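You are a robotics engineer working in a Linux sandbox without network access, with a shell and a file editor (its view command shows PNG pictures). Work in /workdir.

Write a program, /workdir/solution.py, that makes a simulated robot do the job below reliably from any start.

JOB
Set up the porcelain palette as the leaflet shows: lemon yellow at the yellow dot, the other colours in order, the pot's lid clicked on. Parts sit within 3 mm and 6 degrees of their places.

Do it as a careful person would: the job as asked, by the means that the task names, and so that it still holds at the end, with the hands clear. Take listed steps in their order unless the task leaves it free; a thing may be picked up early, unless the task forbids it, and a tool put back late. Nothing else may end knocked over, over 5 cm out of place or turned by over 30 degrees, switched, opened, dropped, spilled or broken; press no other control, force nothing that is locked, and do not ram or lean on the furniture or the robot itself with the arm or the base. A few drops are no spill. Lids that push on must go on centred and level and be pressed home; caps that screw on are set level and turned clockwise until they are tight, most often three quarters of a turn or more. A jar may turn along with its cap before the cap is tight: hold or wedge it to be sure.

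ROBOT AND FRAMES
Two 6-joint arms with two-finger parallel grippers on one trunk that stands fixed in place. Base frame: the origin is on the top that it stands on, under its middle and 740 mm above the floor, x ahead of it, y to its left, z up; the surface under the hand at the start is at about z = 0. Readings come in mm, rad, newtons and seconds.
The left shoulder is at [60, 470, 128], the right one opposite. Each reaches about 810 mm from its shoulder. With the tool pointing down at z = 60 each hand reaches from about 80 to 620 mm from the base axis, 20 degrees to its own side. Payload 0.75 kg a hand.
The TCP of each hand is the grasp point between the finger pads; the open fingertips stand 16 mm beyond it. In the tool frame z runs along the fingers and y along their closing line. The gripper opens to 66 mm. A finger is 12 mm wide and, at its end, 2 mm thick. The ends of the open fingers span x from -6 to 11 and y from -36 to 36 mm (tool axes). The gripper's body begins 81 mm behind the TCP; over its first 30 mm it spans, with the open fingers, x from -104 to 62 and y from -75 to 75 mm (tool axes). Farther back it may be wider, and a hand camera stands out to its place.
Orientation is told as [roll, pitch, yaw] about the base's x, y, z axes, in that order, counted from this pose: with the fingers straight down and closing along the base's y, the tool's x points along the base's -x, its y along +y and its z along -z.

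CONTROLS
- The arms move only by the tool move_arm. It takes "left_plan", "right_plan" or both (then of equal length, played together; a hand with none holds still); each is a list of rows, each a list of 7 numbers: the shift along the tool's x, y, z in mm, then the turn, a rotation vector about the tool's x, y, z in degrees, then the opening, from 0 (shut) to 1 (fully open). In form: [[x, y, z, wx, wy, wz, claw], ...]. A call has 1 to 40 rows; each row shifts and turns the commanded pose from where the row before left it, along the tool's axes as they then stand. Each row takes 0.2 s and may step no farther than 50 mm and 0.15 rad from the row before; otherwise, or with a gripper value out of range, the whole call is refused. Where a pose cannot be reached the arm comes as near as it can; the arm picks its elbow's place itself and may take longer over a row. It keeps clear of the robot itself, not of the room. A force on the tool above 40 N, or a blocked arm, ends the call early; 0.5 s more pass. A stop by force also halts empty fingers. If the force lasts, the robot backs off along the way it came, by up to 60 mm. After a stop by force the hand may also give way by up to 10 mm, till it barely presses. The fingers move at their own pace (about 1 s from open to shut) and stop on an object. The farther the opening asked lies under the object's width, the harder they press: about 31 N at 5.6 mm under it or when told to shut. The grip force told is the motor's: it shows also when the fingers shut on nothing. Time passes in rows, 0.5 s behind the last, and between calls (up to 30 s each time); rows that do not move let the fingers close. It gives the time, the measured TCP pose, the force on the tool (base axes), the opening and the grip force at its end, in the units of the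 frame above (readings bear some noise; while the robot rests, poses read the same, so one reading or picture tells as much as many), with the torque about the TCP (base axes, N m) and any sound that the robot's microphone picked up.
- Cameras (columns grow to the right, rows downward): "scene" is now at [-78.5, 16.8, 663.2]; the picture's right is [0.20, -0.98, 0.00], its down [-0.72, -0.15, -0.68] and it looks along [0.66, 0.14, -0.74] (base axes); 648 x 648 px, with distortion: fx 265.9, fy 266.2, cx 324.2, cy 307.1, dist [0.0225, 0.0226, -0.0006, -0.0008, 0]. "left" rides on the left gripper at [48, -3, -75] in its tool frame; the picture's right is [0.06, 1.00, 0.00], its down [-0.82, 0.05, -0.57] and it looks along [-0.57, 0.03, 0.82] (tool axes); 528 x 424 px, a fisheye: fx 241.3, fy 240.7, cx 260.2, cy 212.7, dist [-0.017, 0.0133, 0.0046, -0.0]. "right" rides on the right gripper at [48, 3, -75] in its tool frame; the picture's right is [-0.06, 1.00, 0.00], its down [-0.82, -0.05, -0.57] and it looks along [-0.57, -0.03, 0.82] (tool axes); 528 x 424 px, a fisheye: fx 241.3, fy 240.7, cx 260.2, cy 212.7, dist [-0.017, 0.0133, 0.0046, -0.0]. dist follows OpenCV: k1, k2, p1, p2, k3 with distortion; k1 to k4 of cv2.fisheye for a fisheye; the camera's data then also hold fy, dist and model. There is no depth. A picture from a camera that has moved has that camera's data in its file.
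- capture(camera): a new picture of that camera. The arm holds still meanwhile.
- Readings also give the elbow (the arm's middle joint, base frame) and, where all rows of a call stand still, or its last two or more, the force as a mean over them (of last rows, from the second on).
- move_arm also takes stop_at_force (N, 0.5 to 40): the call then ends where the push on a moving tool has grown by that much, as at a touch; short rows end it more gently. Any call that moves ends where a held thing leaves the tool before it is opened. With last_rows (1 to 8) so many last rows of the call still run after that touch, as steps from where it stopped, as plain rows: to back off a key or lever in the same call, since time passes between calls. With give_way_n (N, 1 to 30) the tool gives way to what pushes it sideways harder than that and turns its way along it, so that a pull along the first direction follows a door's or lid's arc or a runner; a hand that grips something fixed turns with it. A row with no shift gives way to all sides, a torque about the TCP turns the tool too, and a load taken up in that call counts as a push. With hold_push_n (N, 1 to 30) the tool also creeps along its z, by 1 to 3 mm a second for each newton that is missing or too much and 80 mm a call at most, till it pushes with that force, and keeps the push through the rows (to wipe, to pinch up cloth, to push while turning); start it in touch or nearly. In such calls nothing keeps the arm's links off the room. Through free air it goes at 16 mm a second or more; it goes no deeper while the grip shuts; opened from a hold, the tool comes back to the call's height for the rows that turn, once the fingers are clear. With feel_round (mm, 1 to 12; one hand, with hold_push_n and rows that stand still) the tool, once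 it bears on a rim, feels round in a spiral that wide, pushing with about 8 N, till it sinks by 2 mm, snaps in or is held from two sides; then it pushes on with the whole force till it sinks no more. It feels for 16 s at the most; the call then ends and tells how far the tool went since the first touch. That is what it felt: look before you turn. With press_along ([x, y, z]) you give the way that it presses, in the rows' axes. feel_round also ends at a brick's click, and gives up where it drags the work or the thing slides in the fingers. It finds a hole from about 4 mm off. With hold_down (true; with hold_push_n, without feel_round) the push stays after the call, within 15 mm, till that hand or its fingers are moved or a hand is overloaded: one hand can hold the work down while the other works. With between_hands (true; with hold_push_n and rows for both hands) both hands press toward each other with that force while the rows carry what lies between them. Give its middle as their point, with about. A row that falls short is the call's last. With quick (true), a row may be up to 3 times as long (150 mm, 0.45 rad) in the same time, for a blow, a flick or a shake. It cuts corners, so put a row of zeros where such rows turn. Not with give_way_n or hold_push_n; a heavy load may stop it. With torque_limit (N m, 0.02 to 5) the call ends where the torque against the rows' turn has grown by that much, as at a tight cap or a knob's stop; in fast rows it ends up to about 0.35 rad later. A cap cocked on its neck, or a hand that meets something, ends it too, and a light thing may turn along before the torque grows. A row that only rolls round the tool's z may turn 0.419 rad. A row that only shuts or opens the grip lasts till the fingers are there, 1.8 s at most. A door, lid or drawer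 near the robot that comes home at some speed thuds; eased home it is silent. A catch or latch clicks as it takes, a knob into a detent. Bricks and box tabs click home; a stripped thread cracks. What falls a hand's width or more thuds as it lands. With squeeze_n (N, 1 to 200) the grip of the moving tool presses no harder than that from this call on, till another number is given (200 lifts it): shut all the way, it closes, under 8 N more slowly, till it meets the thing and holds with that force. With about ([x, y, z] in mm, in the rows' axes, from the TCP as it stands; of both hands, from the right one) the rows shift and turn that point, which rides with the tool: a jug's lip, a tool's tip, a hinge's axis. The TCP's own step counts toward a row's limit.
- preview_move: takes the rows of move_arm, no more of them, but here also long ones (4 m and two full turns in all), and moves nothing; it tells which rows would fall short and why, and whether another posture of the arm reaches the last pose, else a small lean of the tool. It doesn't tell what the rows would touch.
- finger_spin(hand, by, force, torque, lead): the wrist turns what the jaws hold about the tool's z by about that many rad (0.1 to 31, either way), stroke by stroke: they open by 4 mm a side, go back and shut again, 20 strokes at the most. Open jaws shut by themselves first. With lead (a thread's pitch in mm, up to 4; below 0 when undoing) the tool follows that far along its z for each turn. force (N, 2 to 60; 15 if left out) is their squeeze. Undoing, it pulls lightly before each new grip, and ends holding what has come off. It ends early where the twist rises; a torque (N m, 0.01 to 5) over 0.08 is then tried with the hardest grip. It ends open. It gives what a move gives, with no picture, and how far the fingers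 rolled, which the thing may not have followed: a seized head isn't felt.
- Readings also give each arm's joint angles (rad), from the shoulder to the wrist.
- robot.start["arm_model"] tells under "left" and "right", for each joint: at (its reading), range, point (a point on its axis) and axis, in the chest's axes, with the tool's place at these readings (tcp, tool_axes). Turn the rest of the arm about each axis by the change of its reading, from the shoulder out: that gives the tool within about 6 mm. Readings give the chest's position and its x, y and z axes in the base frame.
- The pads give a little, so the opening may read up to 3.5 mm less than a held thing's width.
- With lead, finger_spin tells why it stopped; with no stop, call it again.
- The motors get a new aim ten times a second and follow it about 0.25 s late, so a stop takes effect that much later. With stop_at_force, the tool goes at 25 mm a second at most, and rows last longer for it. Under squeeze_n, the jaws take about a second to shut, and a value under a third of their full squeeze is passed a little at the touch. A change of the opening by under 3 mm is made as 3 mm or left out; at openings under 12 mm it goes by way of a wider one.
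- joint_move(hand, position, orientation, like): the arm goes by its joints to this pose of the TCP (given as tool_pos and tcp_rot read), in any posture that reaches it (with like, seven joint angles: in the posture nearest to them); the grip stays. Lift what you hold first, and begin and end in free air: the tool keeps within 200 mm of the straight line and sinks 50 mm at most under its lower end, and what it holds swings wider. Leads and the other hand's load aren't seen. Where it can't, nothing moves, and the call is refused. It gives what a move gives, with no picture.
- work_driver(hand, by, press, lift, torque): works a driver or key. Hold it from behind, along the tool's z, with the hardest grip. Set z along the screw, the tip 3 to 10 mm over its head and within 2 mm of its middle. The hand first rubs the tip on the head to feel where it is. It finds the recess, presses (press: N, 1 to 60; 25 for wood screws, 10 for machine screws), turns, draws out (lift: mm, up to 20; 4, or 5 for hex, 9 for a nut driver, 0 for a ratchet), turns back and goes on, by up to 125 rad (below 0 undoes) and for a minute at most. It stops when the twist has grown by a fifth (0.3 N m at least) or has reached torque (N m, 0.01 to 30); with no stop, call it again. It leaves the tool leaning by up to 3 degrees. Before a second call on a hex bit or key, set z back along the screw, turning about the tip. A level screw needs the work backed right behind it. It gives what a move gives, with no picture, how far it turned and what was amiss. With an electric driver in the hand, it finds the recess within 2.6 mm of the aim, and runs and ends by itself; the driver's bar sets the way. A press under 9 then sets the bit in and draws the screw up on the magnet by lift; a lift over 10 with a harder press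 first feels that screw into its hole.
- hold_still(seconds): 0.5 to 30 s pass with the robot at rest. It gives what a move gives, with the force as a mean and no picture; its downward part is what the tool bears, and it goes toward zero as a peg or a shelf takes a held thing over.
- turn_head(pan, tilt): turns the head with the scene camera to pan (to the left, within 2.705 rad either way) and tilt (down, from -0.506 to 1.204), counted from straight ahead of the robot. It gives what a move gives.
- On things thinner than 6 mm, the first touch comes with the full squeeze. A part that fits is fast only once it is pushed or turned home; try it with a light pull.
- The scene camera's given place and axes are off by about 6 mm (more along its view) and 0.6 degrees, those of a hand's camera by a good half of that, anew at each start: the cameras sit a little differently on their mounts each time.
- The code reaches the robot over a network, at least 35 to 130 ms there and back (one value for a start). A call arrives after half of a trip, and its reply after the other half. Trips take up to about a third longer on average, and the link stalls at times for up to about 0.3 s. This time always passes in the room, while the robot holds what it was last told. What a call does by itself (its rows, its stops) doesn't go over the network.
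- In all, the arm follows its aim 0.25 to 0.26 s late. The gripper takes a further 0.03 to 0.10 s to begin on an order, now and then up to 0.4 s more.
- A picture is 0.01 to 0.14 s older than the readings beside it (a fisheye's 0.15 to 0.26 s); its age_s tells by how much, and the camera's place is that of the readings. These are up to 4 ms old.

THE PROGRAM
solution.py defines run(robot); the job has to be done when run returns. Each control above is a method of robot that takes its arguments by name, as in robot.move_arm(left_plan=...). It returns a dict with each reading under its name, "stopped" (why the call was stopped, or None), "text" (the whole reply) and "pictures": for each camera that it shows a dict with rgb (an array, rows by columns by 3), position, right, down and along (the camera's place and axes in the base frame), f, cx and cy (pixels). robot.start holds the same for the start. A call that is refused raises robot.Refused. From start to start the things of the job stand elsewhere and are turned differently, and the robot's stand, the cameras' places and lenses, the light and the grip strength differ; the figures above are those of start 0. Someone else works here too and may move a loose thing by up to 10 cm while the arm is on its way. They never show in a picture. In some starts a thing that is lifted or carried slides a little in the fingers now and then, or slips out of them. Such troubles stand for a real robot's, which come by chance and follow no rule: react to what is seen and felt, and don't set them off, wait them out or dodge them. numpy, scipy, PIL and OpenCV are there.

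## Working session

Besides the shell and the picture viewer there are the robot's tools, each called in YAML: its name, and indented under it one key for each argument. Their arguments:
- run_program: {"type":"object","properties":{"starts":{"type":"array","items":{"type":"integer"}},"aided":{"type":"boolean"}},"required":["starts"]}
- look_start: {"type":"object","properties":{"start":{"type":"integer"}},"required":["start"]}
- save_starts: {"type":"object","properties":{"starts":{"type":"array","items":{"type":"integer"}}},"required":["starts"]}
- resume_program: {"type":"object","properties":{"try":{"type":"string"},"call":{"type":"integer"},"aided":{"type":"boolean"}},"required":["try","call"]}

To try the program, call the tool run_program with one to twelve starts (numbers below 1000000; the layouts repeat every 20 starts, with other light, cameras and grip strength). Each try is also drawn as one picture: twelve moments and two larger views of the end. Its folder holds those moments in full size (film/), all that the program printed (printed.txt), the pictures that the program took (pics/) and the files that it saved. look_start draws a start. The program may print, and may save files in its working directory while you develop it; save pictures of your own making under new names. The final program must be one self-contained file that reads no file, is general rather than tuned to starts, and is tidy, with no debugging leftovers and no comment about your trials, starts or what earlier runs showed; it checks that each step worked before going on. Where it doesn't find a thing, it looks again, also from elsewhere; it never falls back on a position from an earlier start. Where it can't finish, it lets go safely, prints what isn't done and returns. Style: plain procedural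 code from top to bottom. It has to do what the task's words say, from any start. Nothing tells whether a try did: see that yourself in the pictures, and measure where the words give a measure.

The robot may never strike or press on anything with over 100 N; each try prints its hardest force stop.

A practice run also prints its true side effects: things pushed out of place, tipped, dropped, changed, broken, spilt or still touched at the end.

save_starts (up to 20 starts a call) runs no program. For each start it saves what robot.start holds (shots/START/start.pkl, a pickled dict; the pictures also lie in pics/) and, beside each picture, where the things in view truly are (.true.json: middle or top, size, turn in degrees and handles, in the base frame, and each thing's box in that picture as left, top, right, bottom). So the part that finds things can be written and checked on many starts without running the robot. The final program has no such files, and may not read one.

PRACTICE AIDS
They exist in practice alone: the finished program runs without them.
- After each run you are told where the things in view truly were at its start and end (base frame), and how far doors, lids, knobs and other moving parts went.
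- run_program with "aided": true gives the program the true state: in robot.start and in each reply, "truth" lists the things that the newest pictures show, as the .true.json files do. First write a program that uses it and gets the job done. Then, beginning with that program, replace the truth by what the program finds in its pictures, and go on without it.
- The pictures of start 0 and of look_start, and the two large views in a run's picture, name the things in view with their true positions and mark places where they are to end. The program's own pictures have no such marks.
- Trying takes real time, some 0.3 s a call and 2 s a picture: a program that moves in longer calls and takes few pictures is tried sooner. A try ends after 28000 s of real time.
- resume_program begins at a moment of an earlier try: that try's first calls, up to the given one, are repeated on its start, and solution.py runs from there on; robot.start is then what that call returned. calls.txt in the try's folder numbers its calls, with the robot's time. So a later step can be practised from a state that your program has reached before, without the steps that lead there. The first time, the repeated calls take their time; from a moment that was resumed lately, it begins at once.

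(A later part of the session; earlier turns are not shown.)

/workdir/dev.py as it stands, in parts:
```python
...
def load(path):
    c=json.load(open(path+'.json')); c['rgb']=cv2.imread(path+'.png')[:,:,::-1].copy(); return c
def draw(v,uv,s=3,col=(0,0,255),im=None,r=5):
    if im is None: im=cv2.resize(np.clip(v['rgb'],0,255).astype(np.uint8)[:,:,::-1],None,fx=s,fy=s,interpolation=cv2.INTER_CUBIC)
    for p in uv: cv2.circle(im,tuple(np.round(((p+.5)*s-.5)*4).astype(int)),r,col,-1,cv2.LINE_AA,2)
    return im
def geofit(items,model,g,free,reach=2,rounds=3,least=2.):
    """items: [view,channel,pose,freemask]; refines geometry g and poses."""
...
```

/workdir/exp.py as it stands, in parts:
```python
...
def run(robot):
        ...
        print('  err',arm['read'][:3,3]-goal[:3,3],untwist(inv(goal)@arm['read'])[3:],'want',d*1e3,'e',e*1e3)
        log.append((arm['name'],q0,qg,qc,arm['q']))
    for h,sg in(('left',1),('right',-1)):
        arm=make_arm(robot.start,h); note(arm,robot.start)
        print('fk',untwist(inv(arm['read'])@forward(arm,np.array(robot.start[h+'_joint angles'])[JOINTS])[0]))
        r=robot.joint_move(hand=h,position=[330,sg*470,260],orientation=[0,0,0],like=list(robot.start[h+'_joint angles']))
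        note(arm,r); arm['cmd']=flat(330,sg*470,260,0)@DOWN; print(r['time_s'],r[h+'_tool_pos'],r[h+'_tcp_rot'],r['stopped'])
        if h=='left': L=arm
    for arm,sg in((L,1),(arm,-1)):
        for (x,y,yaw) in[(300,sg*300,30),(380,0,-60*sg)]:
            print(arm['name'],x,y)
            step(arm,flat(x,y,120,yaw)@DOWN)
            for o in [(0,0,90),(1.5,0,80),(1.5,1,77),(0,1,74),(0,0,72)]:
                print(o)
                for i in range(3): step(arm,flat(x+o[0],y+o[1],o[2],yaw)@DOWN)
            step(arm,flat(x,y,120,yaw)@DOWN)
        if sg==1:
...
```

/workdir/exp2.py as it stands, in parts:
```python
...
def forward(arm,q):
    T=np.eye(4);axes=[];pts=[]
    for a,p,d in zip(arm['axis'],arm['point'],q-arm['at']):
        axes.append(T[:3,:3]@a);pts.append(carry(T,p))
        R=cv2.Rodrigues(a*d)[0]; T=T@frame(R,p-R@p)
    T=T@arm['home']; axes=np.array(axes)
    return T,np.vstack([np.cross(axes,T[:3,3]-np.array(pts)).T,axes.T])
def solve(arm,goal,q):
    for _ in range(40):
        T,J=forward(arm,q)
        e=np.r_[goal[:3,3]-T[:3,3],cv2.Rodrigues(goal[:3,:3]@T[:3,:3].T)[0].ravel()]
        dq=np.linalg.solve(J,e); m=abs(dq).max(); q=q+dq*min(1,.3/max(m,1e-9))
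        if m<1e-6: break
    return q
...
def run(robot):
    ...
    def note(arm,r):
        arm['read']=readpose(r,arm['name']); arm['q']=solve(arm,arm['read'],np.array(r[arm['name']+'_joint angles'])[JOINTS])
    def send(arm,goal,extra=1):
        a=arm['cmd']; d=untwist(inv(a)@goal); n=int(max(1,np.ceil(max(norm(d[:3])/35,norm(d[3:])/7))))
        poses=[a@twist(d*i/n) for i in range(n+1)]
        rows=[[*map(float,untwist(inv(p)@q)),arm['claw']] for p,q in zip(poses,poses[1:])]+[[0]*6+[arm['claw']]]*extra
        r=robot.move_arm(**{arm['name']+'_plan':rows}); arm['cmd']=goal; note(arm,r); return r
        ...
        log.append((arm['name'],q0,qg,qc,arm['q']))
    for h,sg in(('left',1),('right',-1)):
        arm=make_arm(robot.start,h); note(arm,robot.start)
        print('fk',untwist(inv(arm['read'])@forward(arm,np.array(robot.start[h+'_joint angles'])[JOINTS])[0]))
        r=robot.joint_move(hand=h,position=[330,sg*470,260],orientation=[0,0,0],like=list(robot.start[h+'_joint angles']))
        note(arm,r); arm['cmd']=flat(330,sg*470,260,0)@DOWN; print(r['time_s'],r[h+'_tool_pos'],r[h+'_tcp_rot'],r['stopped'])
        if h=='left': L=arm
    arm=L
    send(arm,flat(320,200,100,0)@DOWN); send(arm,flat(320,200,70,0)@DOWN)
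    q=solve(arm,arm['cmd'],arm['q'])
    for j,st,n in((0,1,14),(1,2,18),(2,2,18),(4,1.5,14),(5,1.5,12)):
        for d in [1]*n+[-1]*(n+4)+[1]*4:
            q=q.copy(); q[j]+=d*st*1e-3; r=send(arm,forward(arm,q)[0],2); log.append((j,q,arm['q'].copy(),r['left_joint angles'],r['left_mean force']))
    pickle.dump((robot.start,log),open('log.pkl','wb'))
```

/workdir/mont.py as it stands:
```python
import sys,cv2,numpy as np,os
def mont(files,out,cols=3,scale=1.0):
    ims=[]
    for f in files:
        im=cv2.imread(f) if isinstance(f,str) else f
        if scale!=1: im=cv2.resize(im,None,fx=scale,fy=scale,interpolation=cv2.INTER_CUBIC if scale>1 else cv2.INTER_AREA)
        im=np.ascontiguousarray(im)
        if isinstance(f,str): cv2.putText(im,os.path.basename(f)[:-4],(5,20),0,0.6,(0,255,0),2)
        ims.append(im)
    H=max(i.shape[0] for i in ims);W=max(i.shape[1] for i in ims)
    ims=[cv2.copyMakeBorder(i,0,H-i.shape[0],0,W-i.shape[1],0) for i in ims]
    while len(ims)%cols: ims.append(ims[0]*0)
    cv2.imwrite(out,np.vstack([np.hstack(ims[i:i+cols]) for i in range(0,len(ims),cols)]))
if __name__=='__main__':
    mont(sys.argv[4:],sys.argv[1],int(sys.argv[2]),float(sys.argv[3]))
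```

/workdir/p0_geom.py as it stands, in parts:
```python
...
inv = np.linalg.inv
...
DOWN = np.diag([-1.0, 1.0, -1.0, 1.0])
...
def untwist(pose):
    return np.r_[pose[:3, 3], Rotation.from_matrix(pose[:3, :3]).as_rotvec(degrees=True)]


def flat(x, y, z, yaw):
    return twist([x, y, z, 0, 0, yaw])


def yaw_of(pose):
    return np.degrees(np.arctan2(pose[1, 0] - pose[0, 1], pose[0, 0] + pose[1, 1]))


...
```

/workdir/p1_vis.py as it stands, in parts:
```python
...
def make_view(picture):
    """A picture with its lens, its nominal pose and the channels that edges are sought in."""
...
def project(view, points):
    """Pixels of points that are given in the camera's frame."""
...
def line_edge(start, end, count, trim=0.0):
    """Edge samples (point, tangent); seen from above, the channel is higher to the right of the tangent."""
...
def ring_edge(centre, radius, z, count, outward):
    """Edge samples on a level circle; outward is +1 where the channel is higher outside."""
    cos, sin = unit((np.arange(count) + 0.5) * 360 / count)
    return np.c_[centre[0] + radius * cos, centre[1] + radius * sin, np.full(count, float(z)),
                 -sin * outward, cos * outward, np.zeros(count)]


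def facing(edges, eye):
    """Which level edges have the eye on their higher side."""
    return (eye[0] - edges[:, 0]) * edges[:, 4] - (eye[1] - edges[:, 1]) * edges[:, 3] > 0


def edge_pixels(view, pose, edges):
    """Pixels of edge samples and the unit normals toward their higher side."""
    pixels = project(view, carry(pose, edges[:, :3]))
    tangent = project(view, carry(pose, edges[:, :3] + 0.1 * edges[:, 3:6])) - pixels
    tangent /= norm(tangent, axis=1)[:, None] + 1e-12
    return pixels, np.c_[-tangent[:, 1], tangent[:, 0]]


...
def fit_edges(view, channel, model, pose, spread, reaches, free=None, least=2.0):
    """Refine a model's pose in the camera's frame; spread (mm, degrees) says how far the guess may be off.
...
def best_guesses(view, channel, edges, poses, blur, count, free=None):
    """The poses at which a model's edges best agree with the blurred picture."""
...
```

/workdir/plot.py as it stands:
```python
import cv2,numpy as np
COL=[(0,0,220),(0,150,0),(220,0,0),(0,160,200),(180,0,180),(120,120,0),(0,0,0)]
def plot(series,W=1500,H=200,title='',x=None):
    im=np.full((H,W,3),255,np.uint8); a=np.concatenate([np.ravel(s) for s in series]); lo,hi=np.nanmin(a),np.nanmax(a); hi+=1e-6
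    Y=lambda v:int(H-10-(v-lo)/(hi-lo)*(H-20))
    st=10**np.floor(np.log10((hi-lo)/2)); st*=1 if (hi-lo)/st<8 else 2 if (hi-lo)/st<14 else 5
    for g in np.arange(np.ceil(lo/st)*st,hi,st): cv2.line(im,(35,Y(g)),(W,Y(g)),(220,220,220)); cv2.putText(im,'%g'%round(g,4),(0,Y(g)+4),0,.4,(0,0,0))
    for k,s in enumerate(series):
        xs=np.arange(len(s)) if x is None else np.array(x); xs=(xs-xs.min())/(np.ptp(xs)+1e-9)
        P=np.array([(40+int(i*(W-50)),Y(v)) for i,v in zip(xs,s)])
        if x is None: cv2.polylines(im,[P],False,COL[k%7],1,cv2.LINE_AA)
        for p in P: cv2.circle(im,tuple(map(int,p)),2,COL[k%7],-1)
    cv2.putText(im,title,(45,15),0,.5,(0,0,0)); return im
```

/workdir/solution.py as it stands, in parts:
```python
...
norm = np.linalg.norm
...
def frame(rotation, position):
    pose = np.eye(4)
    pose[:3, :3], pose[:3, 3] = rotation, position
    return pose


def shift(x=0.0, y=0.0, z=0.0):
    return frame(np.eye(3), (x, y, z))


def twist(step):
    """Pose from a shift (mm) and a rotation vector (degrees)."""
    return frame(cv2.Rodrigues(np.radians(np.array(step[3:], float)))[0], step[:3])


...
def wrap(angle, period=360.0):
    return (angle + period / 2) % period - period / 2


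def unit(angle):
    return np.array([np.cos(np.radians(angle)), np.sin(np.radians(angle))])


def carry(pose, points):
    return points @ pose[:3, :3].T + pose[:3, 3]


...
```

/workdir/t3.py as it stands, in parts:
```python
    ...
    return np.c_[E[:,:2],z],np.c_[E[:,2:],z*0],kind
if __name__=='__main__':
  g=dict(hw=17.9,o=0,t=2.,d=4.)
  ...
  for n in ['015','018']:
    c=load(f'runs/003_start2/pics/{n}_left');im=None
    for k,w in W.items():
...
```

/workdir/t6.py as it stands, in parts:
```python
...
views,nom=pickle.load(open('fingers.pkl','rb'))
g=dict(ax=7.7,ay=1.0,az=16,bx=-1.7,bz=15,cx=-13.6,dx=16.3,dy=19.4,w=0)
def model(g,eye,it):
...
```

View /workdir/v/a.png

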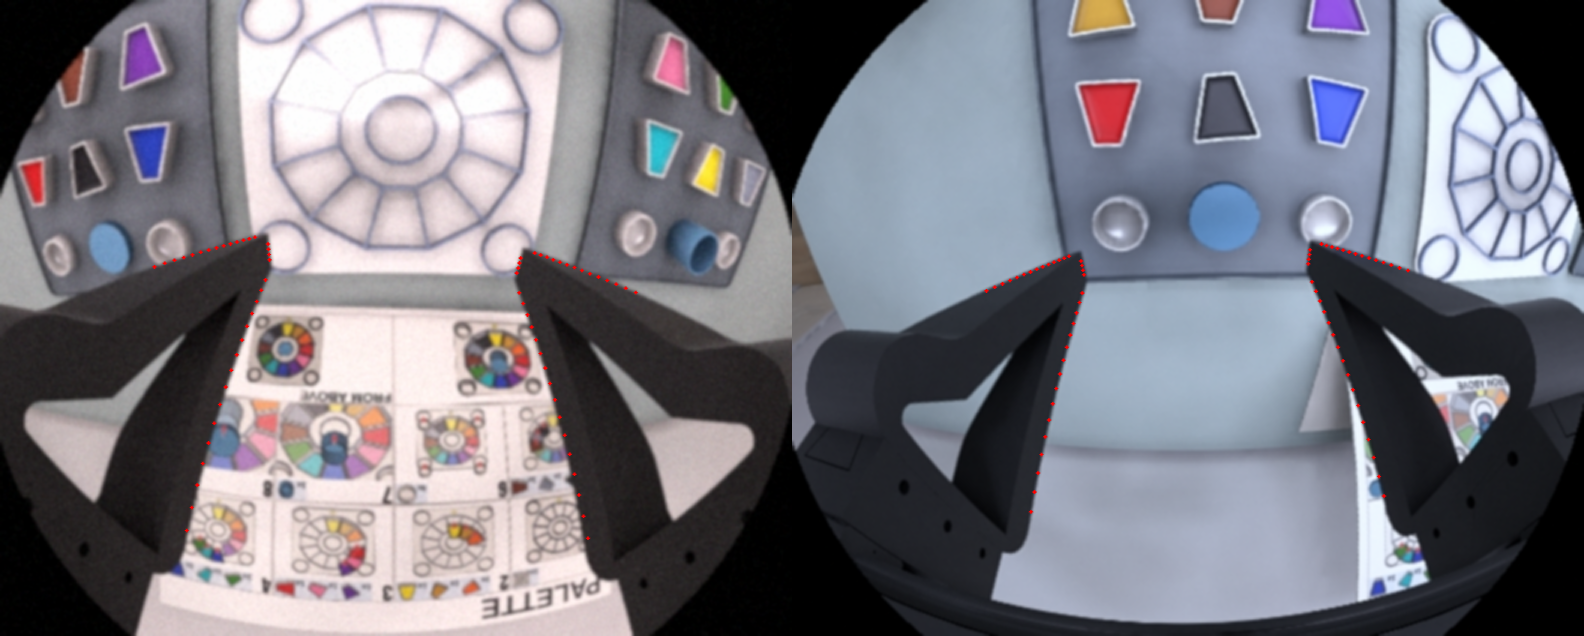

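```bash
cd /workdir; sed -i 's/dy=19.4,w=0/dy=10,w=1.4/; s/dx=16.3/dx=19.4/; s/ax=7.7/ax=8.3/' t6.py; python3 t6.py | head -3; cat > t7.py <<'E'
from dev import *
T15=np.tan(np.radians(15));C15=np.cos(np.radians(15))
def outline(g,ins,z,sign,k=12):
    h=25-ins;hw=lambda y:g['hw']+y*T15-ins/C15
    c=[(hw(-h),-h,z),(hw(h),h,z),(-hw(h),h,z),(-hw(-h),-h,z)]
    return np.vstack([line_edge(*((a,b) if sign>0 else (b,a)),n,3) for a,b,n in zip(c,c[1:]+c[:1],(k,k,k,k//2))])
def well(g,eye,it=None):
    A=outline(g,g['o'],20,-1);B=outline(g,g['t'],20,1)
    B[~facing(B,eye),2]-=g['d']
    return np.vstack([A,B])
if __name__=='__main__':
  g=dict(hw=17.9,o=0,t=2.,d=3.)
  W=dict(y=(306,315,-105),t=(291,234,80),g=(219,330,85),o=(233,410,-95),s=(320,395,80))
  items=[];ims=[]
  for n,ks in [('015','yto'),('018','ytg')]:
    v=make_view(load(f'runs/003_start2/pics/{n}_left'));im=None;ch=v['rgb'].min(2).copy()
    for k in ks:
        w=W[k];T=inv(v['pose'])@flat(w[0],w[1],4,w[2]);r=np.arange(-15,15.1,1.5)
        E=well(g,inv(T)[:3,3])
        fits=[fit_edges(v,ch,lambda e:well(g,e),p,[5,5,5,4,4,4],(5,4,3,2,2)) for p in best_guesses(v,ch,E,[T@flat(a,b,c,0) for a in r for b in r for c in(-5,0,5)],1.2,6)]
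        f=max(fits,key=lambda f:f[1]);print(n,k,f[1:],untwist(v['pose']@f[0])[:3],(v['pose']@f[0])[:3,2]*57,yaw_of(v['pose']@f[0]))
        items.append([v,ch,f[0],v['free'],[5,5,5,4,4,4],T])
  geofit(items,well,g,['hw','t','d'],2.5)
  for it in items:
    im=draw(it[0],edge_pixels(it[0],it[2],well(g,inv(it[2])[:3,3]))[0],4);c=(project(it[0],it[2][:3,3]+it[2][:3,2]*20)*4).astype(int)
    ims.append(im[max(0,c[1]-200):c[1]+200,max(0,c[0]-260):c[0]+260]);print((it[0]['pose']@it[2])[:3,3],(it[0]['pose']@it[2])[:3,2]*57)
  mont(ims,'v/a.png',3)
E
python3 t7.py
```

```text
{'ax': 8.07, 'ay': 1.0, 'az': 16.25, 'bx': -1.7, 'bz': 16.33, 'cx': -14.02, 'dx': 19.12, 'dy': 10.0, 'w': 1.4} med 0.176 n 3126 sd [0.13 0.15 0.13 0.15 0.14 0.14]
{'ax': 8.07, 'ay': 1.0, 'az': 16.27, 'bx': -1.7, 'bz': 16.29, 'cx': -14.03, 'dx': 18.94, 'dy': 10.6, 'w': 1.4} med 0.17 n 3110 sd [0.13 0.15 0.13 0.15 0.14 0.17 0.35]
[ 0.06 -0.11 -0.19 -0.02  0.05  0.02] [2.83 1.96 2.94 0.21 0.25 0.24]
015 y (84, 84) [296.87 308.04   8.02] [ 3.64  0.61 56.88] -102.45895117754928
015 t (76, 84) [287.48 226.17  10.44] [ 1.26  2.76 56.92] 82.6284901968037
015 o (69, 70) [221.11 401.75   5.2 ] [ 1.88  0.47 56.97] -92.61935816836572
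018 y (77, 84) [299.58 314.53   7.05] [-0.03 -0.1  57.  ] -101.6748945966807
018 t (78, 84) [289.28 233.05  10.24] [ 1.57  2.22 56.94] 82.97158826348625
018 g (74, 84) [212.63 324.1    8.91] [ 0.71  2.51 56.94] 88.2250875956959
{'hw': 18.11, 'o': 0.0, 't': 2.1, 'd': 3.27} med 0.21 n 489 sd [0.05 0.02 0.08]
[297.96 307.97   6.3 ] [ 1.43  0.9  56.97]
[287.59 226.54  10.43] [ 0.82  1.68 56.97]
[221.12 403.07   3.53] [ 1.61 -0.34 56.98]
[299.93 314.73   7.08] [-1.18 -0.93 56.98]
[289.33 233.19  10.33] [ 1.37  1.98 56.95]
[211.68 324.44   8.12] [ 1.48  1.09 56.97]
```

View /workdir/v/a.png

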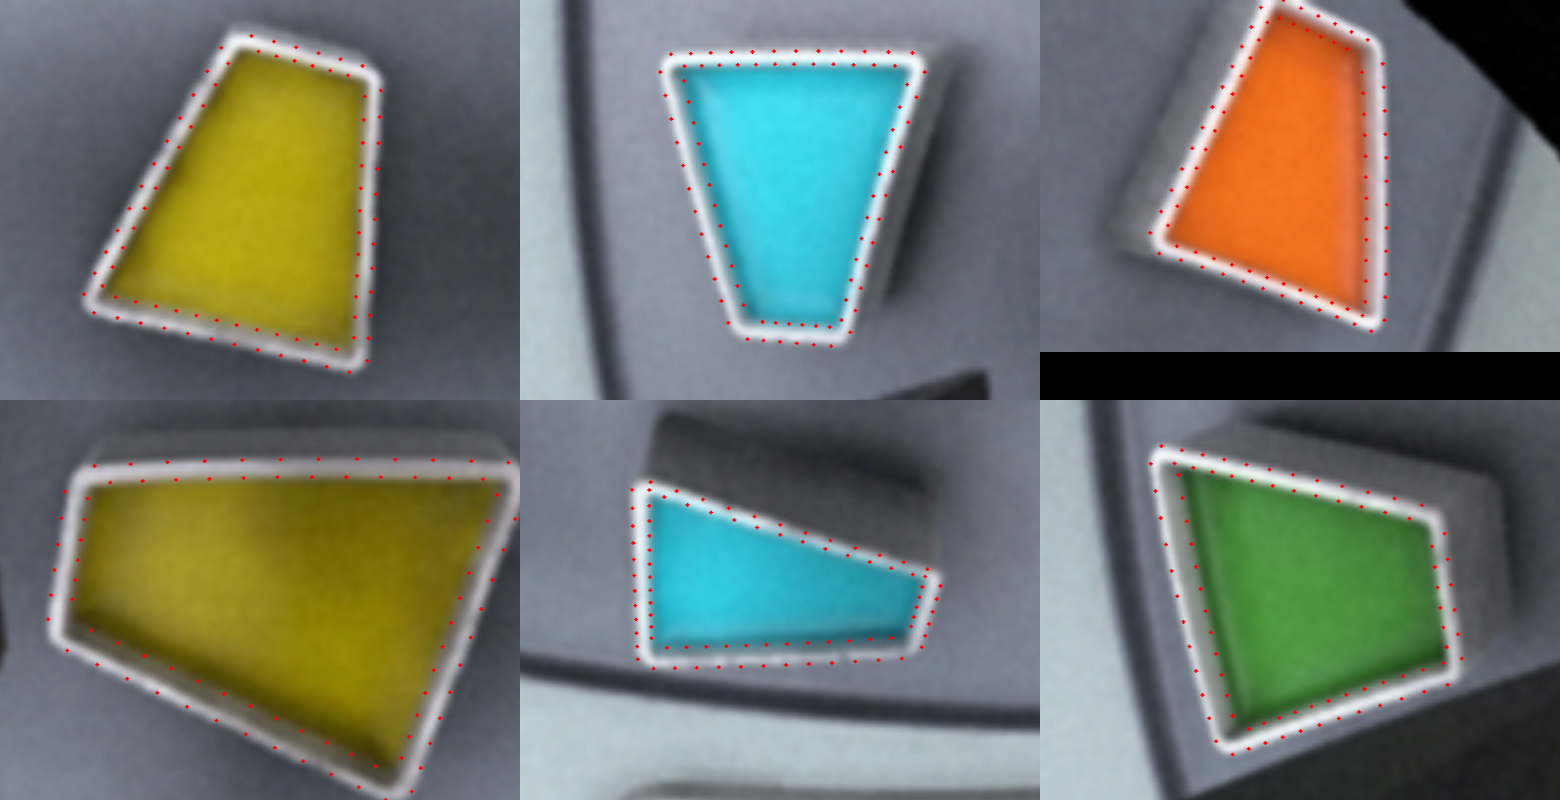

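```bash
cd /workdir; python3 - <<'E'
s=open('exp.py').read()
i=s.index("    for arm,sg in((L,1)")
s=s[:i]+'''    arm=L
    send(arm,flat(320,200,100,0)@DOWN); send(arm,flat(320,200,70,0)@DOWN)
    q=solve(arm,arm['cmd'],arm['q'])
    def jm(T):
        r=robot.joint_move(hand='left',position=[float(x) for x in T[:3,3]],orientation=[float(x) for x in Rotation.from_matrix((T@DOWN)[:3,:3]).as_euler('xyz')],like=[float(x) for x in np.insert(arm['q'],2,0)])
        arm['cmd']=T; note(arm,r); return r
    for j,st,n in((0,1,12),(1,2,16),(4,1.5,12),(5,1.5,10)):
        for d in [1]*n+[-1]*(n+3)+[1]*3:
            q=q.copy(); q[j]+=d*st*1e-3; r=jm(forward(arm,q)[0]); log.append((j,q,arm['q'].copy(),r['left_joint angles'],r['left_ft_torque']))
    print(r['text'])
    rng=np.random.default_rng(0)
    for amp,n in((0,0),(1,6),(1,12),(1.6,12)):
        out=[]
        for t in range(6):
            goal=flat(320+rng.uniform(-4,4),200+rng.uniform(-4,4),70+rng.uniform(-4,4),0)@DOWN; qg=solve(arm,goal,q)
            A=np.array([6,20,12,5,7,8])*1e-3*amp
            poses=[arm['cmd']]+[forward(arm,qg+A*(-1)**(i//2)*(1-i/n))[0] for i in range(n)]+[goal]*2
            r=robot.move_arm(left_plan=[[*map(float,untwist(inv(a)@b)),1] for a,b in zip(poses,poses[1:])]); arm['cmd']=goal; note(arm,r)
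            out.append(arm['read'][:3,3]-goal[:3,3])
        print(amp,n,np.mean(out,0),np.round(np.std(out,0),2).tolist())
    pickle.dump((robot.start,log),open('log.pkl','wb'))
'''
open('exp2.py','w').write(s)
E
cat p0_geom.py exp2.py > solution.py
```

```text
(no output)
```

run_program:
  starts: [5]

```text
start 5: the program ran to its end; ended at 158 s after 152 calls; force stops 0; side effects: none; picture: runs/007_start5/film.png
truly, at the start (base frame, mm): porcelain palette middle [344.0, -28.0, 7.0], turned -93.0 degrees; lemon yellow paint well middle [306.0, 277.0, 14.0], turned -92.0 degrees; ochre paint well middle [246.0, -411.0, 14.0], turned -89.0 degrees; orange paint well middle [214.0, 354.0, 14.0], turned -82.0 degrees; scarlet paint well middle [334.0, -410.0, 14.0], turned 86.0 degrees; rose paint well middle [223.0, 190.0, 14.0], turned -87.0 degrees; violet paint well middle [244.0, -247.0, 14.0], turned -84.0 degrees; ultramarine paint well middle [332.0, -246.0, 14.0], turned 86.0 degrees; turquoise paint well middle [311.0, 195.0, 14.0], turned 93.0 degrees; sap green paint well middle [219.0, 272.0, 14.0], turned 98.0 degrees; burnt sienna paint well middle [245.0, -329.0, 14.0], turned 86.0 degrees; slate grey paint well middle [302.0, 359.0, 14.0], turned 93.0 degrees; lamp black paint well middle [333.0, -328.0, 14.0], turned -84.0 degrees; small mixing cup middle [389.0, 364.0, 14.0], turned -87.0 degrees; small mixing cup middle [399.0, 200.0, 14.0], turned -87.0 degrees; small mixing cup middle [420.0, -244.0, 14.0], turned -89.0 degrees
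truly, at the end (base frame, mm): porcelain palette middle [344.0, -28.0, 7.0], turned -93.0 degrees; lemon yellow paint well middle [306.0, 277.0, 14.0], turned -92.0 degrees; ochre paint well middle [246.0, -411.0, 14.0], turned -89.0 degrees; orange paint well middle [214.0, 354.0, 14.0], turned -82.0 degrees; scarlet paint well middle [334.0, -410.0, 14.0], turned 86.0 degrees; rose paint well middle [223.0, 190.0, 14.0], turned -87.0 degrees; violet paint well middle [244.0, -247.0, 14.0], turned -84.0 degrees; ultramarine paint well middle [332.0, -246.0, 14.0], turned 86.0 degrees; turquoise paint well middle [311.0, 195.0, 14.0], turned 93.0 degrees; sap green paint well middle [219.0, 272.0, 14.0], turned 98.0 degrees; burnt sienna paint well middle [245.0, -329.0, 14.0], turned 86.0 degrees; slate grey paint well middle [302.0, 359.0, 14.0], turned 93.0 degrees; lamp black paint well middle [333.0, -328.0, 14.0], turned -84.0 degrees; small mixing cup middle [389.0, 364.0, 14.0], turned -87.0 degrees; small mixing cup middle [399.0, 200.0, 14.0], turned -87.0 degrees; small mixing cup middle [420.0, -244.0, 14.0], turned -89.0 degrees
fk [-0.1  0.2 -0.4  0.1 -0.1 -0.1]
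1.0 [333.5, 469.6, 255.8] [0.003, 0.009, -0.004] None
fk [ 0.1  0.   0.1 -0.1 -0.   0.1]
2.1 [333.0, -468.9, 255.5] [-0.004, 0.012, 0.0] None
time_s: 99.4
left_tool_pos: [317.6, 202.3, 63.0]
left_tcp_rot: [0.014, 0.012, 0.002]
left_wrist_force: [2.4, -3.2, 0.6]
left_ft_torque: [0.19, 0.18, 0.02]
left_grip_width: 65.9
left_grip_force: 0.1
left_joint angles: [0.805, 0.19, 0.0, 1.901, 0.0, 1.072, 0.805]
left_elbow: [140.0, 386.8, 410.9]
right_tool_pos: [329.8, -470.0, 256.4]
right_tcp_rot: [-0.004, 0.014, -0.002]
right_wrist_force: [-0.2, 0.6, -0.7]
right_ft_torque: [0.02, -0.02, 0.0]
right_grip_width: 65.9
right_grip_force: 0.0
right_joint angles: [0.002, -0.283, 0.0, 1.777, -0.003, 1.663, 0.002]
right_elbow: [32.8, -470.0, 433.2]
chest position: [-0.1, -0.1, 128.0]
chest axes: [[1.0, 0.0, 0.0], [0.0, 1.0, 0.0], [0.0, 0.0, 1.0]]
head pan, tilt: [-0.016, 0.909]
0 0 [-2.4  2.6 -6.3] [1.54, 1.12, 2.04]
1 6 [-3.6  2.9 -7.7] [0.33, 0.78, 0.14]
1 12 [-2.5  2.5 -7. ] [0.44, 0.44, 0.43]
1.6 12 [-2.3  2.5 -6.6] [0.72, 0.84, 0.56]
```

```bash
cd /workdir; python3 -c "
import pickle,numpy as np,cv2
from plot import plot
s,log=pickle.load(open('runs/007_start5/log.pkl','rb'))
qc=np.array([l[1] for l in log])*1e3;q=np.array([l[2] for l in log])*1e3;qr=np.array([l[3] for l in log])[:,[0,1,3,4,5,6]]*1e3
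cv2.imwrite('v/a.png',np.vstack([plot([qc[:,j]-qc[0,j],q[:,j]-qc[0,j],qr[:,j]-qc[0,j]],W=1100,H=150,title='joint %d'%j) for j in range(6)]))
"
```

```text
(no output)
```

View /workdir/v/a.png

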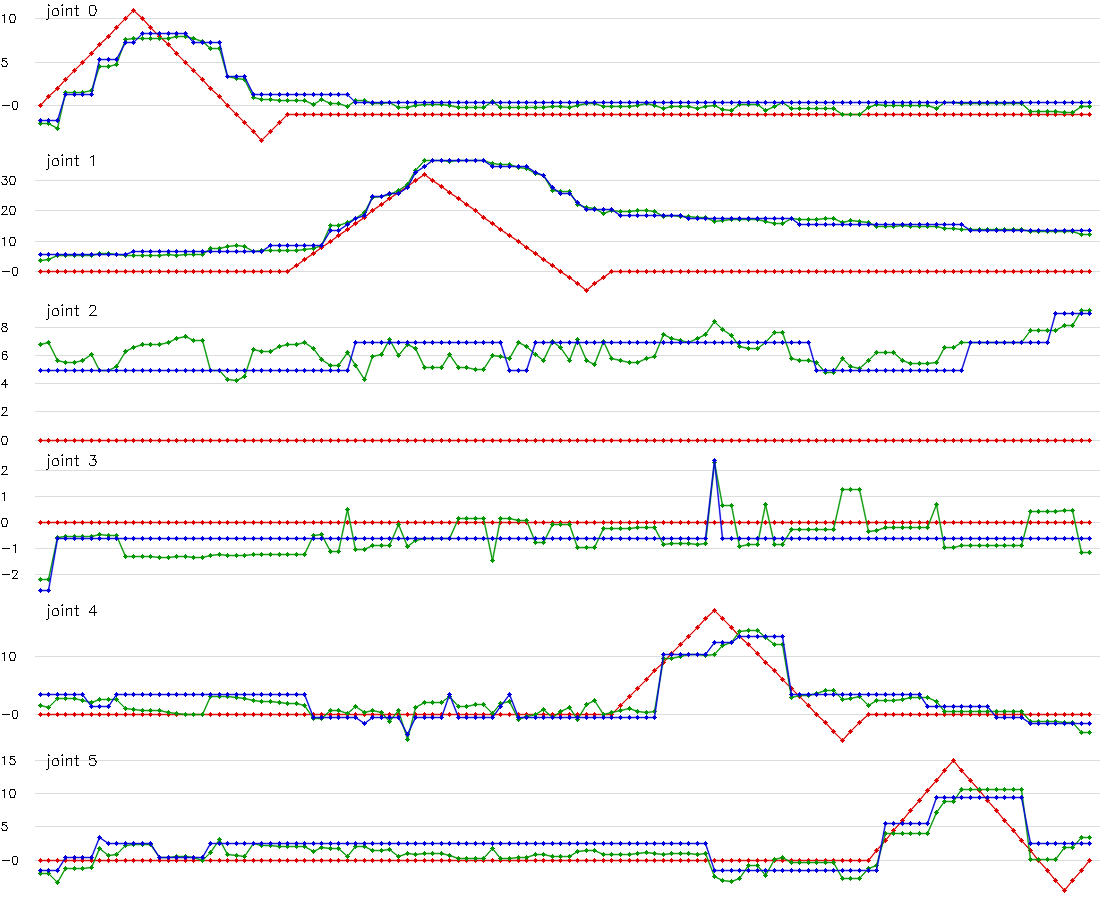

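```bash
cd /workdir; cat > t8.py <<'E'
from dev import *
ims=[]
for n,x,y,w,h in[('015_left',180,180,110,110),('022_left',80,80,330,130),('024_left',180,100,270,190),('026_right',200,90,270,140)]:
    im=cv2.imread(f'runs/003_start2/pics/{n}.png')[y:y+h,x:x+w];im=(255*(im/255.)**.75).astype(np.uint8)
    ims.append(cv2.resize(im,None,fx=3.4,fy=3.4,interpolation=cv2.INTER_CUBIC))
a=np.zeros((1100,1840,3),np.uint8)
for im,(x,y) in zip(ims,[(0,0),(400,0),(0,450),(920,450)]): a[y:y+im.shape[0],x:x+im.shape[1]]=im
cv2.imwrite('v/a.png',cv2.resize(a,None,fx=.8,fy=.8))
E
python3 t8.py
```

```text
(no output)
```

View /workdir/v/a.png

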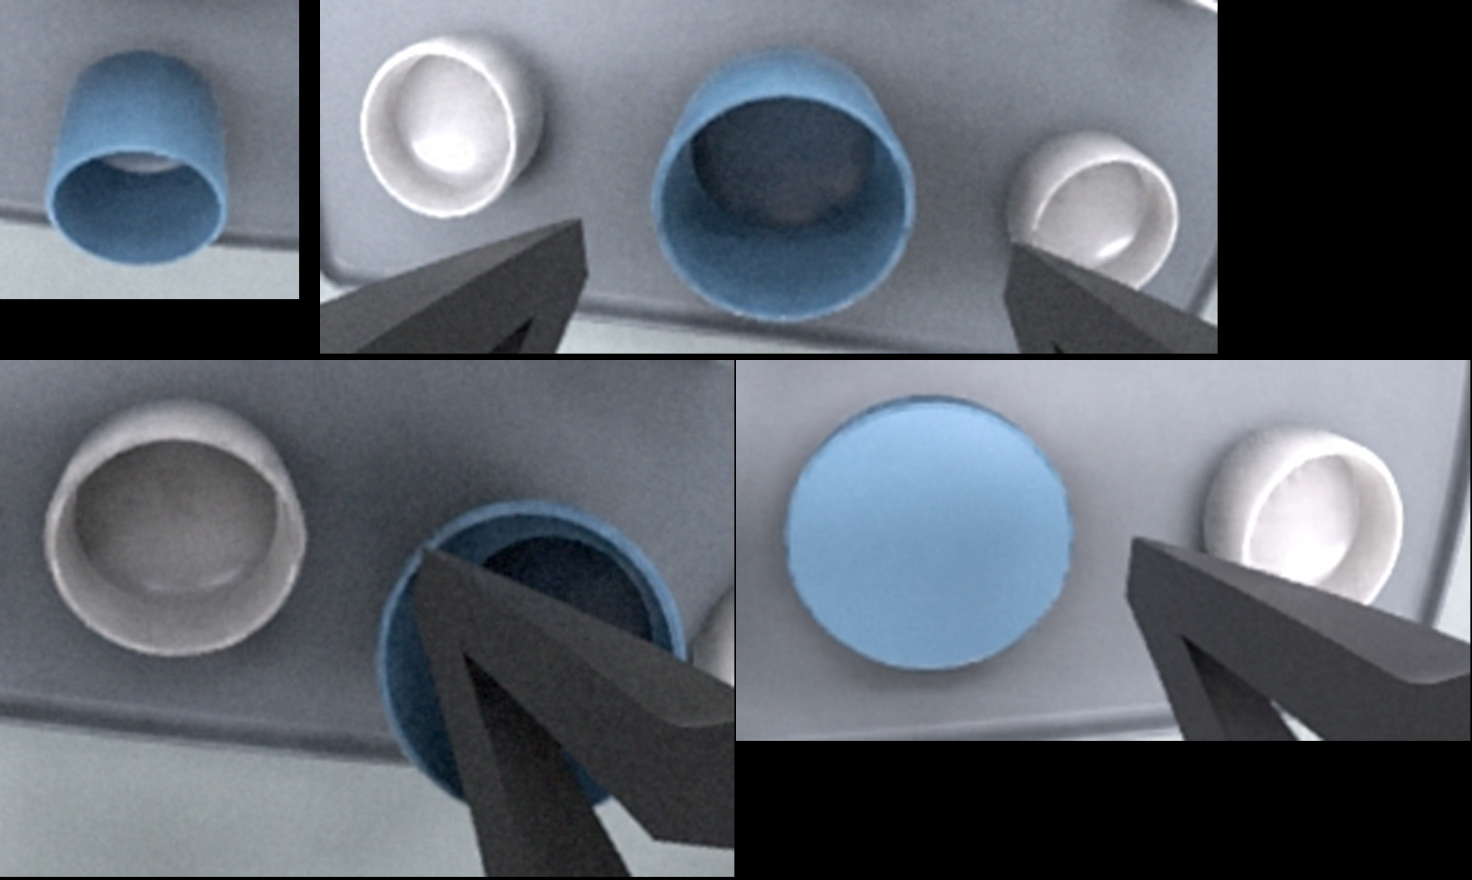

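```bash
cd /workdir; cat > p2_models.py <<'E'
# ---------------------------------------------------------------- shapes

FLOOR, RIB_TOP, TRAY = 8.8, 14.0, 4.0
POCKET_RADIUS, CORNER = 75.8, 101.9
SLOPE = np.tan(np.radians(15))


def well_corners(inset=0.0):
    """Outline of a paint well, anticlockwise; its wide end lies toward +y."""
    end = 25.0 - inset
    middle = 18.1 - inset / np.cos(np.radians(15))
    narrow, wide = middle - end * SLOPE, middle + end * SLOPE
    return np.array([(narrow, -end), (wide, end), (-wide, end), (-narrow, -end)])


def loop_edge(corners, z, outward, spacing, trim):
    """Edge samples round an anticlockwise polygon."""
    sides = []
    for start, end in zip(corners, np.roll(corners, -1, 0)):
        start, end = (start, end)[::outward]
        sides.append(line_edge([*start, z], [*end, z], int((norm(end - start) - 2 * trim) / spacing) + 1, trim))
    return np.vstack(sides)


def rib_outline():
    """Both sides of all the palette's blue ribs, at their top."""
    edges = []
    for apothem, outward in ((46.8, -1), (50.1, 1), (101.5, -1), (104.7, 1)):
        corners = unit(15 + 30 * np.arange(12)).T * apothem / np.cos(np.radians(15))
        edges.append(loop_edge(corners, RIB_TOP, outward, 4.5, 5))
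    for angle in range(15, 360, 30):
        spoke = np.vstack([line_edge([56, -1.6, RIB_TOP], [98, -1.6, RIB_TOP], 9),
                           line_edge([98, 1.6, RIB_TOP], [56, 1.6, RIB_TOP], 9)])
        edges.append(move_edges(flat(0, 0, 0, angle), spoke))
    edges += [ring_edge((0, 0), 25.65, RIB_TOP, 32, -1), ring_edge((0, 0), 28.9, RIB_TOP, 32, 1)]
    for x in (-CORNER, CORNER):
        for y in (-CORNER, CORNER):
            edges += [ring_edge((x, y), 22.6, RIB_TOP, 28, -1), ring_edge((x, y), 25.65, RIB_TOP, 28, 1)]
    return np.vstack(edges)


def move_edges(pose, edges):
    return np.c_[carry(pose, edges[:, :3]), edges[:, 3:6] @ pose[:3, :3].T]


RIBS = rib_outline()
PLATE = loop_edge(129.0 * np.array([(1, -1), (1, 1), (-1, 1), (-1, -1)]), FLOOR, -1, 8, 25)
WELL_OUTSIDE = loop_edge(well_corners(), 20, -1, 3.5, 3)
WELL_INSIDE = loop_edge(well_corners(2.1), 20, 1, 3.5, 3)


def palette_edges(eye):
    ribs = RIBS.copy()
    ribs[facing(ribs, eye), 2] = FLOOR
    return np.vstack([ribs, PLATE[facing(PLATE, eye)]])


def well_edges(eye):
    inside = WELL_INSIDE.copy()
    inside[~facing(inside, eye), 2] -= 3.3
    return np.vstack([WELL_OUTSIDE, inside])


def finger_outline(opening, side):
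    """One finger's silhouette in the tool's frame, from its knuckle over its tip and back along its pad."""
    points = np.array([(21, 90, -25), (18.9, 10.6, -25), (8.1, 1, 16.3), (8.1, 0, 16.3), (-1.7, 0, 16.3),
                       (-14, 0, -57), (-19, 0, -90), (21, 90, -90)])
    return (points + (0, opening / 2 + 0.7, 0)) * (1, side, 1)


def finger_edges(opening):
    edges = []
    for side in (-1, 1):
        points = finger_outline(opening, side)
        for first, count, trim in ((1, 14, 4), (3, 4, 2.5), (4, 16, 5)):
            edges.append(line_edge(*points[first:first + 2][::side], count, trim))
    return np.vstack(edges)


def blank(view, free, outline, margin):
    """Take a closed outline, given in the camera's frame, out of a mask of free pixels."""
    dense = np.linspace(outline, np.roll(outline, -1, 0), 8, endpoint=False).transpose(1, 0, 2).reshape(-1, 3)
    polygon = np.rint(np.clip(project(view, dense), -2000, 2000)).astype(np.int32)
    cover = np.zeros(free.shape, np.uint8)
    cv2.fillPoly(cover, [polygon], 1)
    cv2.polylines(cover, [polygon], True, 1, 2 * margin + 1)
    return free & (cover == 0)


E
cat > p3_motion.py <<'E'
# ---------------------------------------------------------------- arms

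JOINTS = [0, 1, 3, 4, 5, 6]
FULL_OPENING = 66.0
DITHER = np.array([0.006, 0.020, 0.012, 0.005, 0.007, 0.008])


def make_arm(robot, name):
    model = robot.start["arm_model"][name]
    chest = np.array(robot.start["chest position"])
    axes = np.array(model["axis"])[JOINTS]
    arm = dict(robot=robot, name=name, at=np.array(model["at"])[JOINTS], range=np.array(model["range"])[JOINTS],
               axis=axes / norm(axes, axis=1)[:, None], point=np.array(model["point"])[JOINTS] + chest,
               home=frame(Rotation.from_matrix(np.transpose(model["tool_axes"])).as_matrix(), model["tcp"] + chest),
               sag=np.zeros(6), opening=FULL_OPENING)
    take_readings(arm, robot.start)
    arm["aim"] = arm["read"]
    return arm


def forward(arm, joints):
    """The tool's pose and its Jacobian at these joint angles."""
    pose, axes, points = np.eye(4), [], []
    for axis, point, angle in zip(arm["axis"], arm["point"], joints - arm["at"]):
        axes.append(pose[:3, :3] @ axis)
        points.append(carry(pose, point))
        rotation = cv2.Rodrigues(axis * angle)[0]
        pose = pose @ frame(rotation, point - rotation @ point)
    pose = pose @ arm["home"]
    return pose, np.vstack([np.cross(axes, pose[:3, 3] - np.array(points)).T, np.transpose(axes)])


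def solve(arm, goal, joints):
    """Joint angles for a tool pose, sought from a posture near by."""
    for _ in range(40):
        pose, jacobian = forward(arm, joints)
        turn = Rotation.from_matrix(goal[:3, :3] @ pose[:3, :3].T).as_rotvec()
        step = np.linalg.lstsq(jacobian, np.r_[goal[:3, 3] - pose[:3, 3], turn], rcond=None)[0]
        joints = joints + step * min(1.0, 0.3 / (abs(step).max() + 1e-12))
        if abs(step).max() < 1e-5:
            break
    return joints


def posture(arm, goal):
    """Joint angles for a tool pose in the usual posture: elbow up, wrist unflipped."""
    wrist = carry(goal, np.array([0, 0, -200.0])) - arm["point"][1]
    heading = np.degrees(np.arctan2(wrist[1], wrist[0]))
    roll = np.radians(wrap(yaw_of(goal @ DOWN) - heading))
    side = arm["axis"][0][2]
    return solve(arm, goal, np.array([side * np.radians(heading), 0.3, 1.4, 0.0, 1.5, -side * roll]))


def take_readings(arm, reply):
    name = arm["name"]
    turn = Rotation.from_euler("xyz", reply[name + "_tcp_rot"]).as_matrix()
    arm["read"] = frame(turn, reply[name + "_tool_pos"]) @ DOWN
    arm["joints"] = solve(arm, arm["read"], np.array(reply[name + "_joint angles"])[JOINTS])
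    arm["width"] = reply[name + "_grip_width"]
    arm["reply"] = reply


def play(arm, poses, rest=0, **options):
    """Send the commanded tool through these poses, in as many rows as that takes."""
    rows, last = [], arm["aim"]
    for pose in list(poses) + [None] * rest:
        pose = last if pose is None else pose
        step = untwist(inv(last) @ pose)
        count = int(max(1, np.ceil(max(norm(step[:3]) / 45, norm(step[3:]) / 8))))
        between = [last @ twist(step * k / count) for k in range(count + 1)]
        rows += [[*map(float, untwist(inv(a) @ b)), arm["opening"] / FULL_OPENING]
                 for a, b in zip(between, between[1:])]
        last = pose
    arm["aim"] = last
    for first in range(0, len(rows), 40):
        reply = arm["robot"].move_arm(**{arm["name"] + "_plan": rows[first:first + 40]}, **options)
        take_readings(arm, reply)
        if reply["stopped"]:
            print("stopped:", reply["stopped"], reply["text"])
            arm["aim"] = arm["read"]
            break
    return reply


def jump(arm, goal):
    """A move by the joints, which also makes the commanded pose known."""
    turn = Rotation.from_matrix((goal @ DOWN)[:3, :3]).as_euler("xyz")
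    take_readings(arm, arm["robot"].joint_move(
        hand=arm["name"], position=goal[:3, 3].tolist(), orientation=turn.tolist(),
        like=np.insert(posture(arm, goal), 2, 0).tolist()))
    arm["aim"] = goal


def sagged(arm, joints):
    """The pose to command so that the arm comes to rest at these joint angles."""
    return forward(arm, joints + arm["sag"])[0]


def line_to(arm, goal, speed=30.0):
    """Poses along a straight line from the commanded pose to a goal, the wrist turning the way its range allows."""
    first, last = solve(arm, arm["aim"], arm["joints"]), posture(arm, goal) + arm["sag"]
    start, end = arm["aim"][:3, 3], forward(arm, last)[0][:3, 3]
    turn = np.degrees(abs(last - first)[[0, 5]].sum() + abs(last - first)[3])
    count = int(max(1, np.ceil(max(norm(end - start) / speed, turn / 8))))
    return [frame(forward(arm, first + (last - first) * k)[0][:3, :3], start + (end - start) * k)
            for k in np.arange(1, count + 1) / count]


def shake(arm, joints, count=10, size=1.0):
    """A dying wobble of all joints, which leaves them in the middle of their friction."""
    return [sagged(arm, joints + DITHER * size * (-1) ** (k // 2) * (1 - k / count)) for k in range(count)] + [
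        sagged(arm, joints)]


def settle(arm, goal, within, tries=4, lead=()):
    """Bring the read pose to a goal, learning how far the joints sag."""
    joints = posture(arm, goal)
    for _ in range(tries):
        play(arm, list(lead) + shake(arm, joints), rest=1)
        lead = ()
        arm["sag"] = arm["sag"] + 0.8 * np.clip(joints - arm["joints"], -0.04, 0.04)
        miss = arm["read"][:3, 3] - goal[:3, 3]
        print("   settle", miss, untwist(inv(goal) @ arm["read"])[3:], arm["sag"] * 1e3)
        if norm(miss * (1, 1, 0.4)) < within:
            break


def set_opening(arm, opening, rest=4):
    arm["opening"] = float(np.clip(opening, 0, FULL_OPENING))
    return play(arm, [], rest=rest)


def hand_view(arm):
    """A picture from the hand, placed by the readings, with the fingers masked."""
    view = make_view(arm["robot"].capture(camera=arm["name"])["pictures"][arm["name"]])
    if "mount" in arm:
        view["pose"] = arm["read"] @ arm["mount"]
        for side in (-1, 1):
            view["free"] = blank(view, view["free"], carry(inv(arm["mount"]), finger_outline(arm["width"], side)), 4)
    return view


def calibrate_mount(arm):
    """Find where the hand's camera really sits from how the open fingers look."""
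    view = hand_view(arm)
    channel = np.minimum(view["rgb"].max(2), 110)
    edges, nominal = finger_edges(arm["width"]), inv(view["pose"]) @ arm["read"]
    grid = np.arange(-9, 9.1, 1.5)
    guesses = best_guesses(view, channel, edges, [nominal @ shift(x, y, z) for x in grid for y in grid for z in grid], 2.5, 3)
    fits = [fit_edges(view, channel, lambda eye: edges, guess, [3, 3, 3, 0.2, 0.2, 0.2], (5, 3, 2)) for guess in guesses]
    pose, hits, shown = max(fits, key=lambda fit: fit[1])
    arm["mount"] = inv(pose)
    print(arm["name"], "mount", arm["mount"][:3, 3], hits, shown)


E
cat > exp.py <<'E'
import pickle
def locate(v,ch,model,T,span,spread,blur,step=1.5,yaws=(-4,0,4),free=None,thin=1):
    r=np.arange(-span,span+.1,step)
    G=best_guesses(v,ch,model(inv(T)[:3,3])[::thin],[T@flat(a,b,0,c) for a in r for b in r for c in yaws],blur,5,free)
    return max((fit_edges(v,ch,model,p,spread,(7,5,4,3,2,2),free) for p in G),key=lambda f:f[1])
def run(robot):
    np.set_printoptions(precision=1,suppress=True,linewidth=160)
    log=[]
    truth={t['name'].replace(' paint well',''):t for t in robot.start['truth']}
    A={h:make_arm(robot,h) for h in('left','right')}
    for h,s in(('right',-1),('left',1)):
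        jump(A[h],flat(330,s*470,260,0)@DOWN); play(A[h],[],2); calibrate_mount(A[h])
    t=truth['porcelain palette']; PAL=flat(*t['centre'][:2],0,t['yaw']+90)
    def look(arm,tag):
        v=hand_view(arm); log.append((tag,arm['name'],arm['read'],arm['mount'],arm['width'],np.clip(v['rgb'],0,255).astype(np.uint8))); return v
    arm=A['left']
    for name,k in(('lemon yellow',0),('orange',2),('rose',4),('slate grey',10)):
        t=truth[name]; W=flat(*t['centre'][:2],4,t['yaw']); seat=flat(*(unit(180-30*k)*POCKET_RADIUS),FLOOR,90-30*k)
        gr=min((flat(0,0,23,f)@DOWN@shift(-3) for f in(0,180)),key=lambda g:max(abs(posture(arm,W@g)[5]),abs(posture(arm,PAL@seat@g)[5])))
        print(name)
        arm['opening']=66
        for h in(45,25):
            goal=shift(z=h)@W@gr
            settle(arm,goal,2,2,line_to(arm,goal))
            v=look(arm,'pick');T,n,m=locate(v,v['rgb'].min(2).copy(),well_edges,inv(v['pose'])@W,15 if h>30 else 3,[5,5,5,4,4,4],1.2)
            W=v['pose']@T;print('well',W[:3,3],W[:3,2]*57,yaw_of(W),n,m)
        goal=W@gr;play(arm,line_to(arm,goal,10),1);print('at',arm['read'][:3,3]-goal[:3,3])
        r=set_opening(arm,0,5);print('width',arm['width'],r['left_grip_force'])
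        play(arm,line_to(arm,shift(z=40)@goal,15),2)
        v=look(arm,'lift');T,n,m=locate(v,v['rgb'].min(2).copy(),well_edges,inv(arm['mount'])@inv(gr),3,[3,3,3,3,3,3],1.2)
        held=arm['mount']@T;print('held',untwist(gr@held),n,m,arm['width'])
        P=PAL
        for h in(35,11,11):
            goal=shift(z=h)@P@seat@inv(held)
            settle(arm,goal,2 if h>30 else .6,4,line_to(arm,goal))
            v=look(arm,'hover');T,n,m=locate(v,v['rgb'].min(2).copy(),well_edges,inv(arm['mount'])@held,1.5,[3,3,3,3,3,3],1.2)
            held=arm['mount']@T;print('held',untwist(gr@held),n,m)
            free=blank(v,v['free'],carry(T,np.c_[well_corners(-2),[20]*4]),4)
            T,n,m=locate(v,v['rgb'][...,0].copy(),palette_edges,inv(v['pose'])@P,15 if h>30 else 1.5,[5,5,5,4,4,4],2,free=free,thin=3)
            P=v['pose']@T;print('pal',P[:3,3],P[:3,2]*57,yaw_of(P),n,m,'off',untwist(inv(P@seat)@arm['read']@held))
        for h in(3,-3,-6):
            goal=shift(z=h)@P@seat@inv(held)
            r=play(arm,shake(arm,posture(arm,goal),8,.7),2);print('down',h,untwist(inv(P@seat)@arm['read']@held),r['left_wrist_force'],arm['width'])
        look(arm,'down')
        set_opening(arm,58);look(arm,'open')
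        play(arm,line_to(arm,shift(z=25)@goal,10),2);look(arm,'after')
        play(arm,line_to(arm,shift(z=50)@goal,10),2);look(arm,'after')
    arm['opening']=66
    pot=flat(396,392,0,0)
    play(arm,line_to(arm,flat(300,300,130,0)@DOWN))
    play(arm,line_to(arm,flat(380,392,110,0)@DOWN),2);look(arm,'pot')
    play(arm,line_to(arm,flat(330,470,260,0)@DOWN))
    arm=A['right']
    for p,pitch,yaw in(((418,-225,70),0,0),((425,-260,50),-35,90),((440,-270,48),-45,75),((430,-262,38),-50,80)):
        goal=flat(*p,yaw)@twist([0,0,0,0,pitch,0])@DOWN
        settle(arm,goal,3,2,line_to(arm,shift(z=30)@goal));look(arm,'lid')
    pickle.dump(log,open('log.pkl','wb'))
E
cat > build.sh <<'E'
cat p[0-9]_*.py $1 > solution.py
E
sh build.sh exp.py; python3 - <<'E'
from dev import *
class R: start=pickle.load(open('shots/0/start.pkl','rb'))
for h,s in(('left',1),('right',-1)):
    a=make_arm(R,h); print(a['joints'],posture(a,a['read']))
    for yaw in(-120,0,100):
        g=flat(300,s*100,30,yaw)@DOWN;q=posture(a,g);print(q,untwist(inv(g)@forward(a,q)[0]))
E
```

```text
[0.97 0.65 0.58 0.   1.93 0.96] [0.97 0.65 0.58 0.   1.93 0.96]
[ 1.    0.43  1.65 -0.    1.06 -1.1 ] [ 0.  0.  0. -0. -0. -0.]
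[1.   0.43 1.65 0.   1.06 0.99] [ 0.  0.  0. -0. -0. -0.]
[1.   0.43 1.65 0.   1.06 2.74] [ 0.  0. -0.  0.  0.  0.]
[0.87 0.04 1.41 0.   1.7  0.86] [0.87 0.04 1.41 0.   1.7  0.86]
[0.99 0.43 1.65 0.   1.06 3.09] [ 0.  0. -0. -0. -0.  0.]
[0.99 0.43 1.65 0.   1.06 0.99] [ 0.  0. -0.  0.  0.  0.]
[ 0.99  0.43  1.65 -0.    1.06 -0.75] [-0.  0. -0.  0.  0.  0.]
```

```bash
cd /workdir; sed -i 's/((425,-260,50),-35,90),((440,-270,48),-45,75),((430,-262,38),-50,80)/((418,-260,55),-35,90),((418,-300,52),-45,90),((418,-265,46),-45,90)/' exp.py; sh build.sh exp.py
```

```text
(no output)
```

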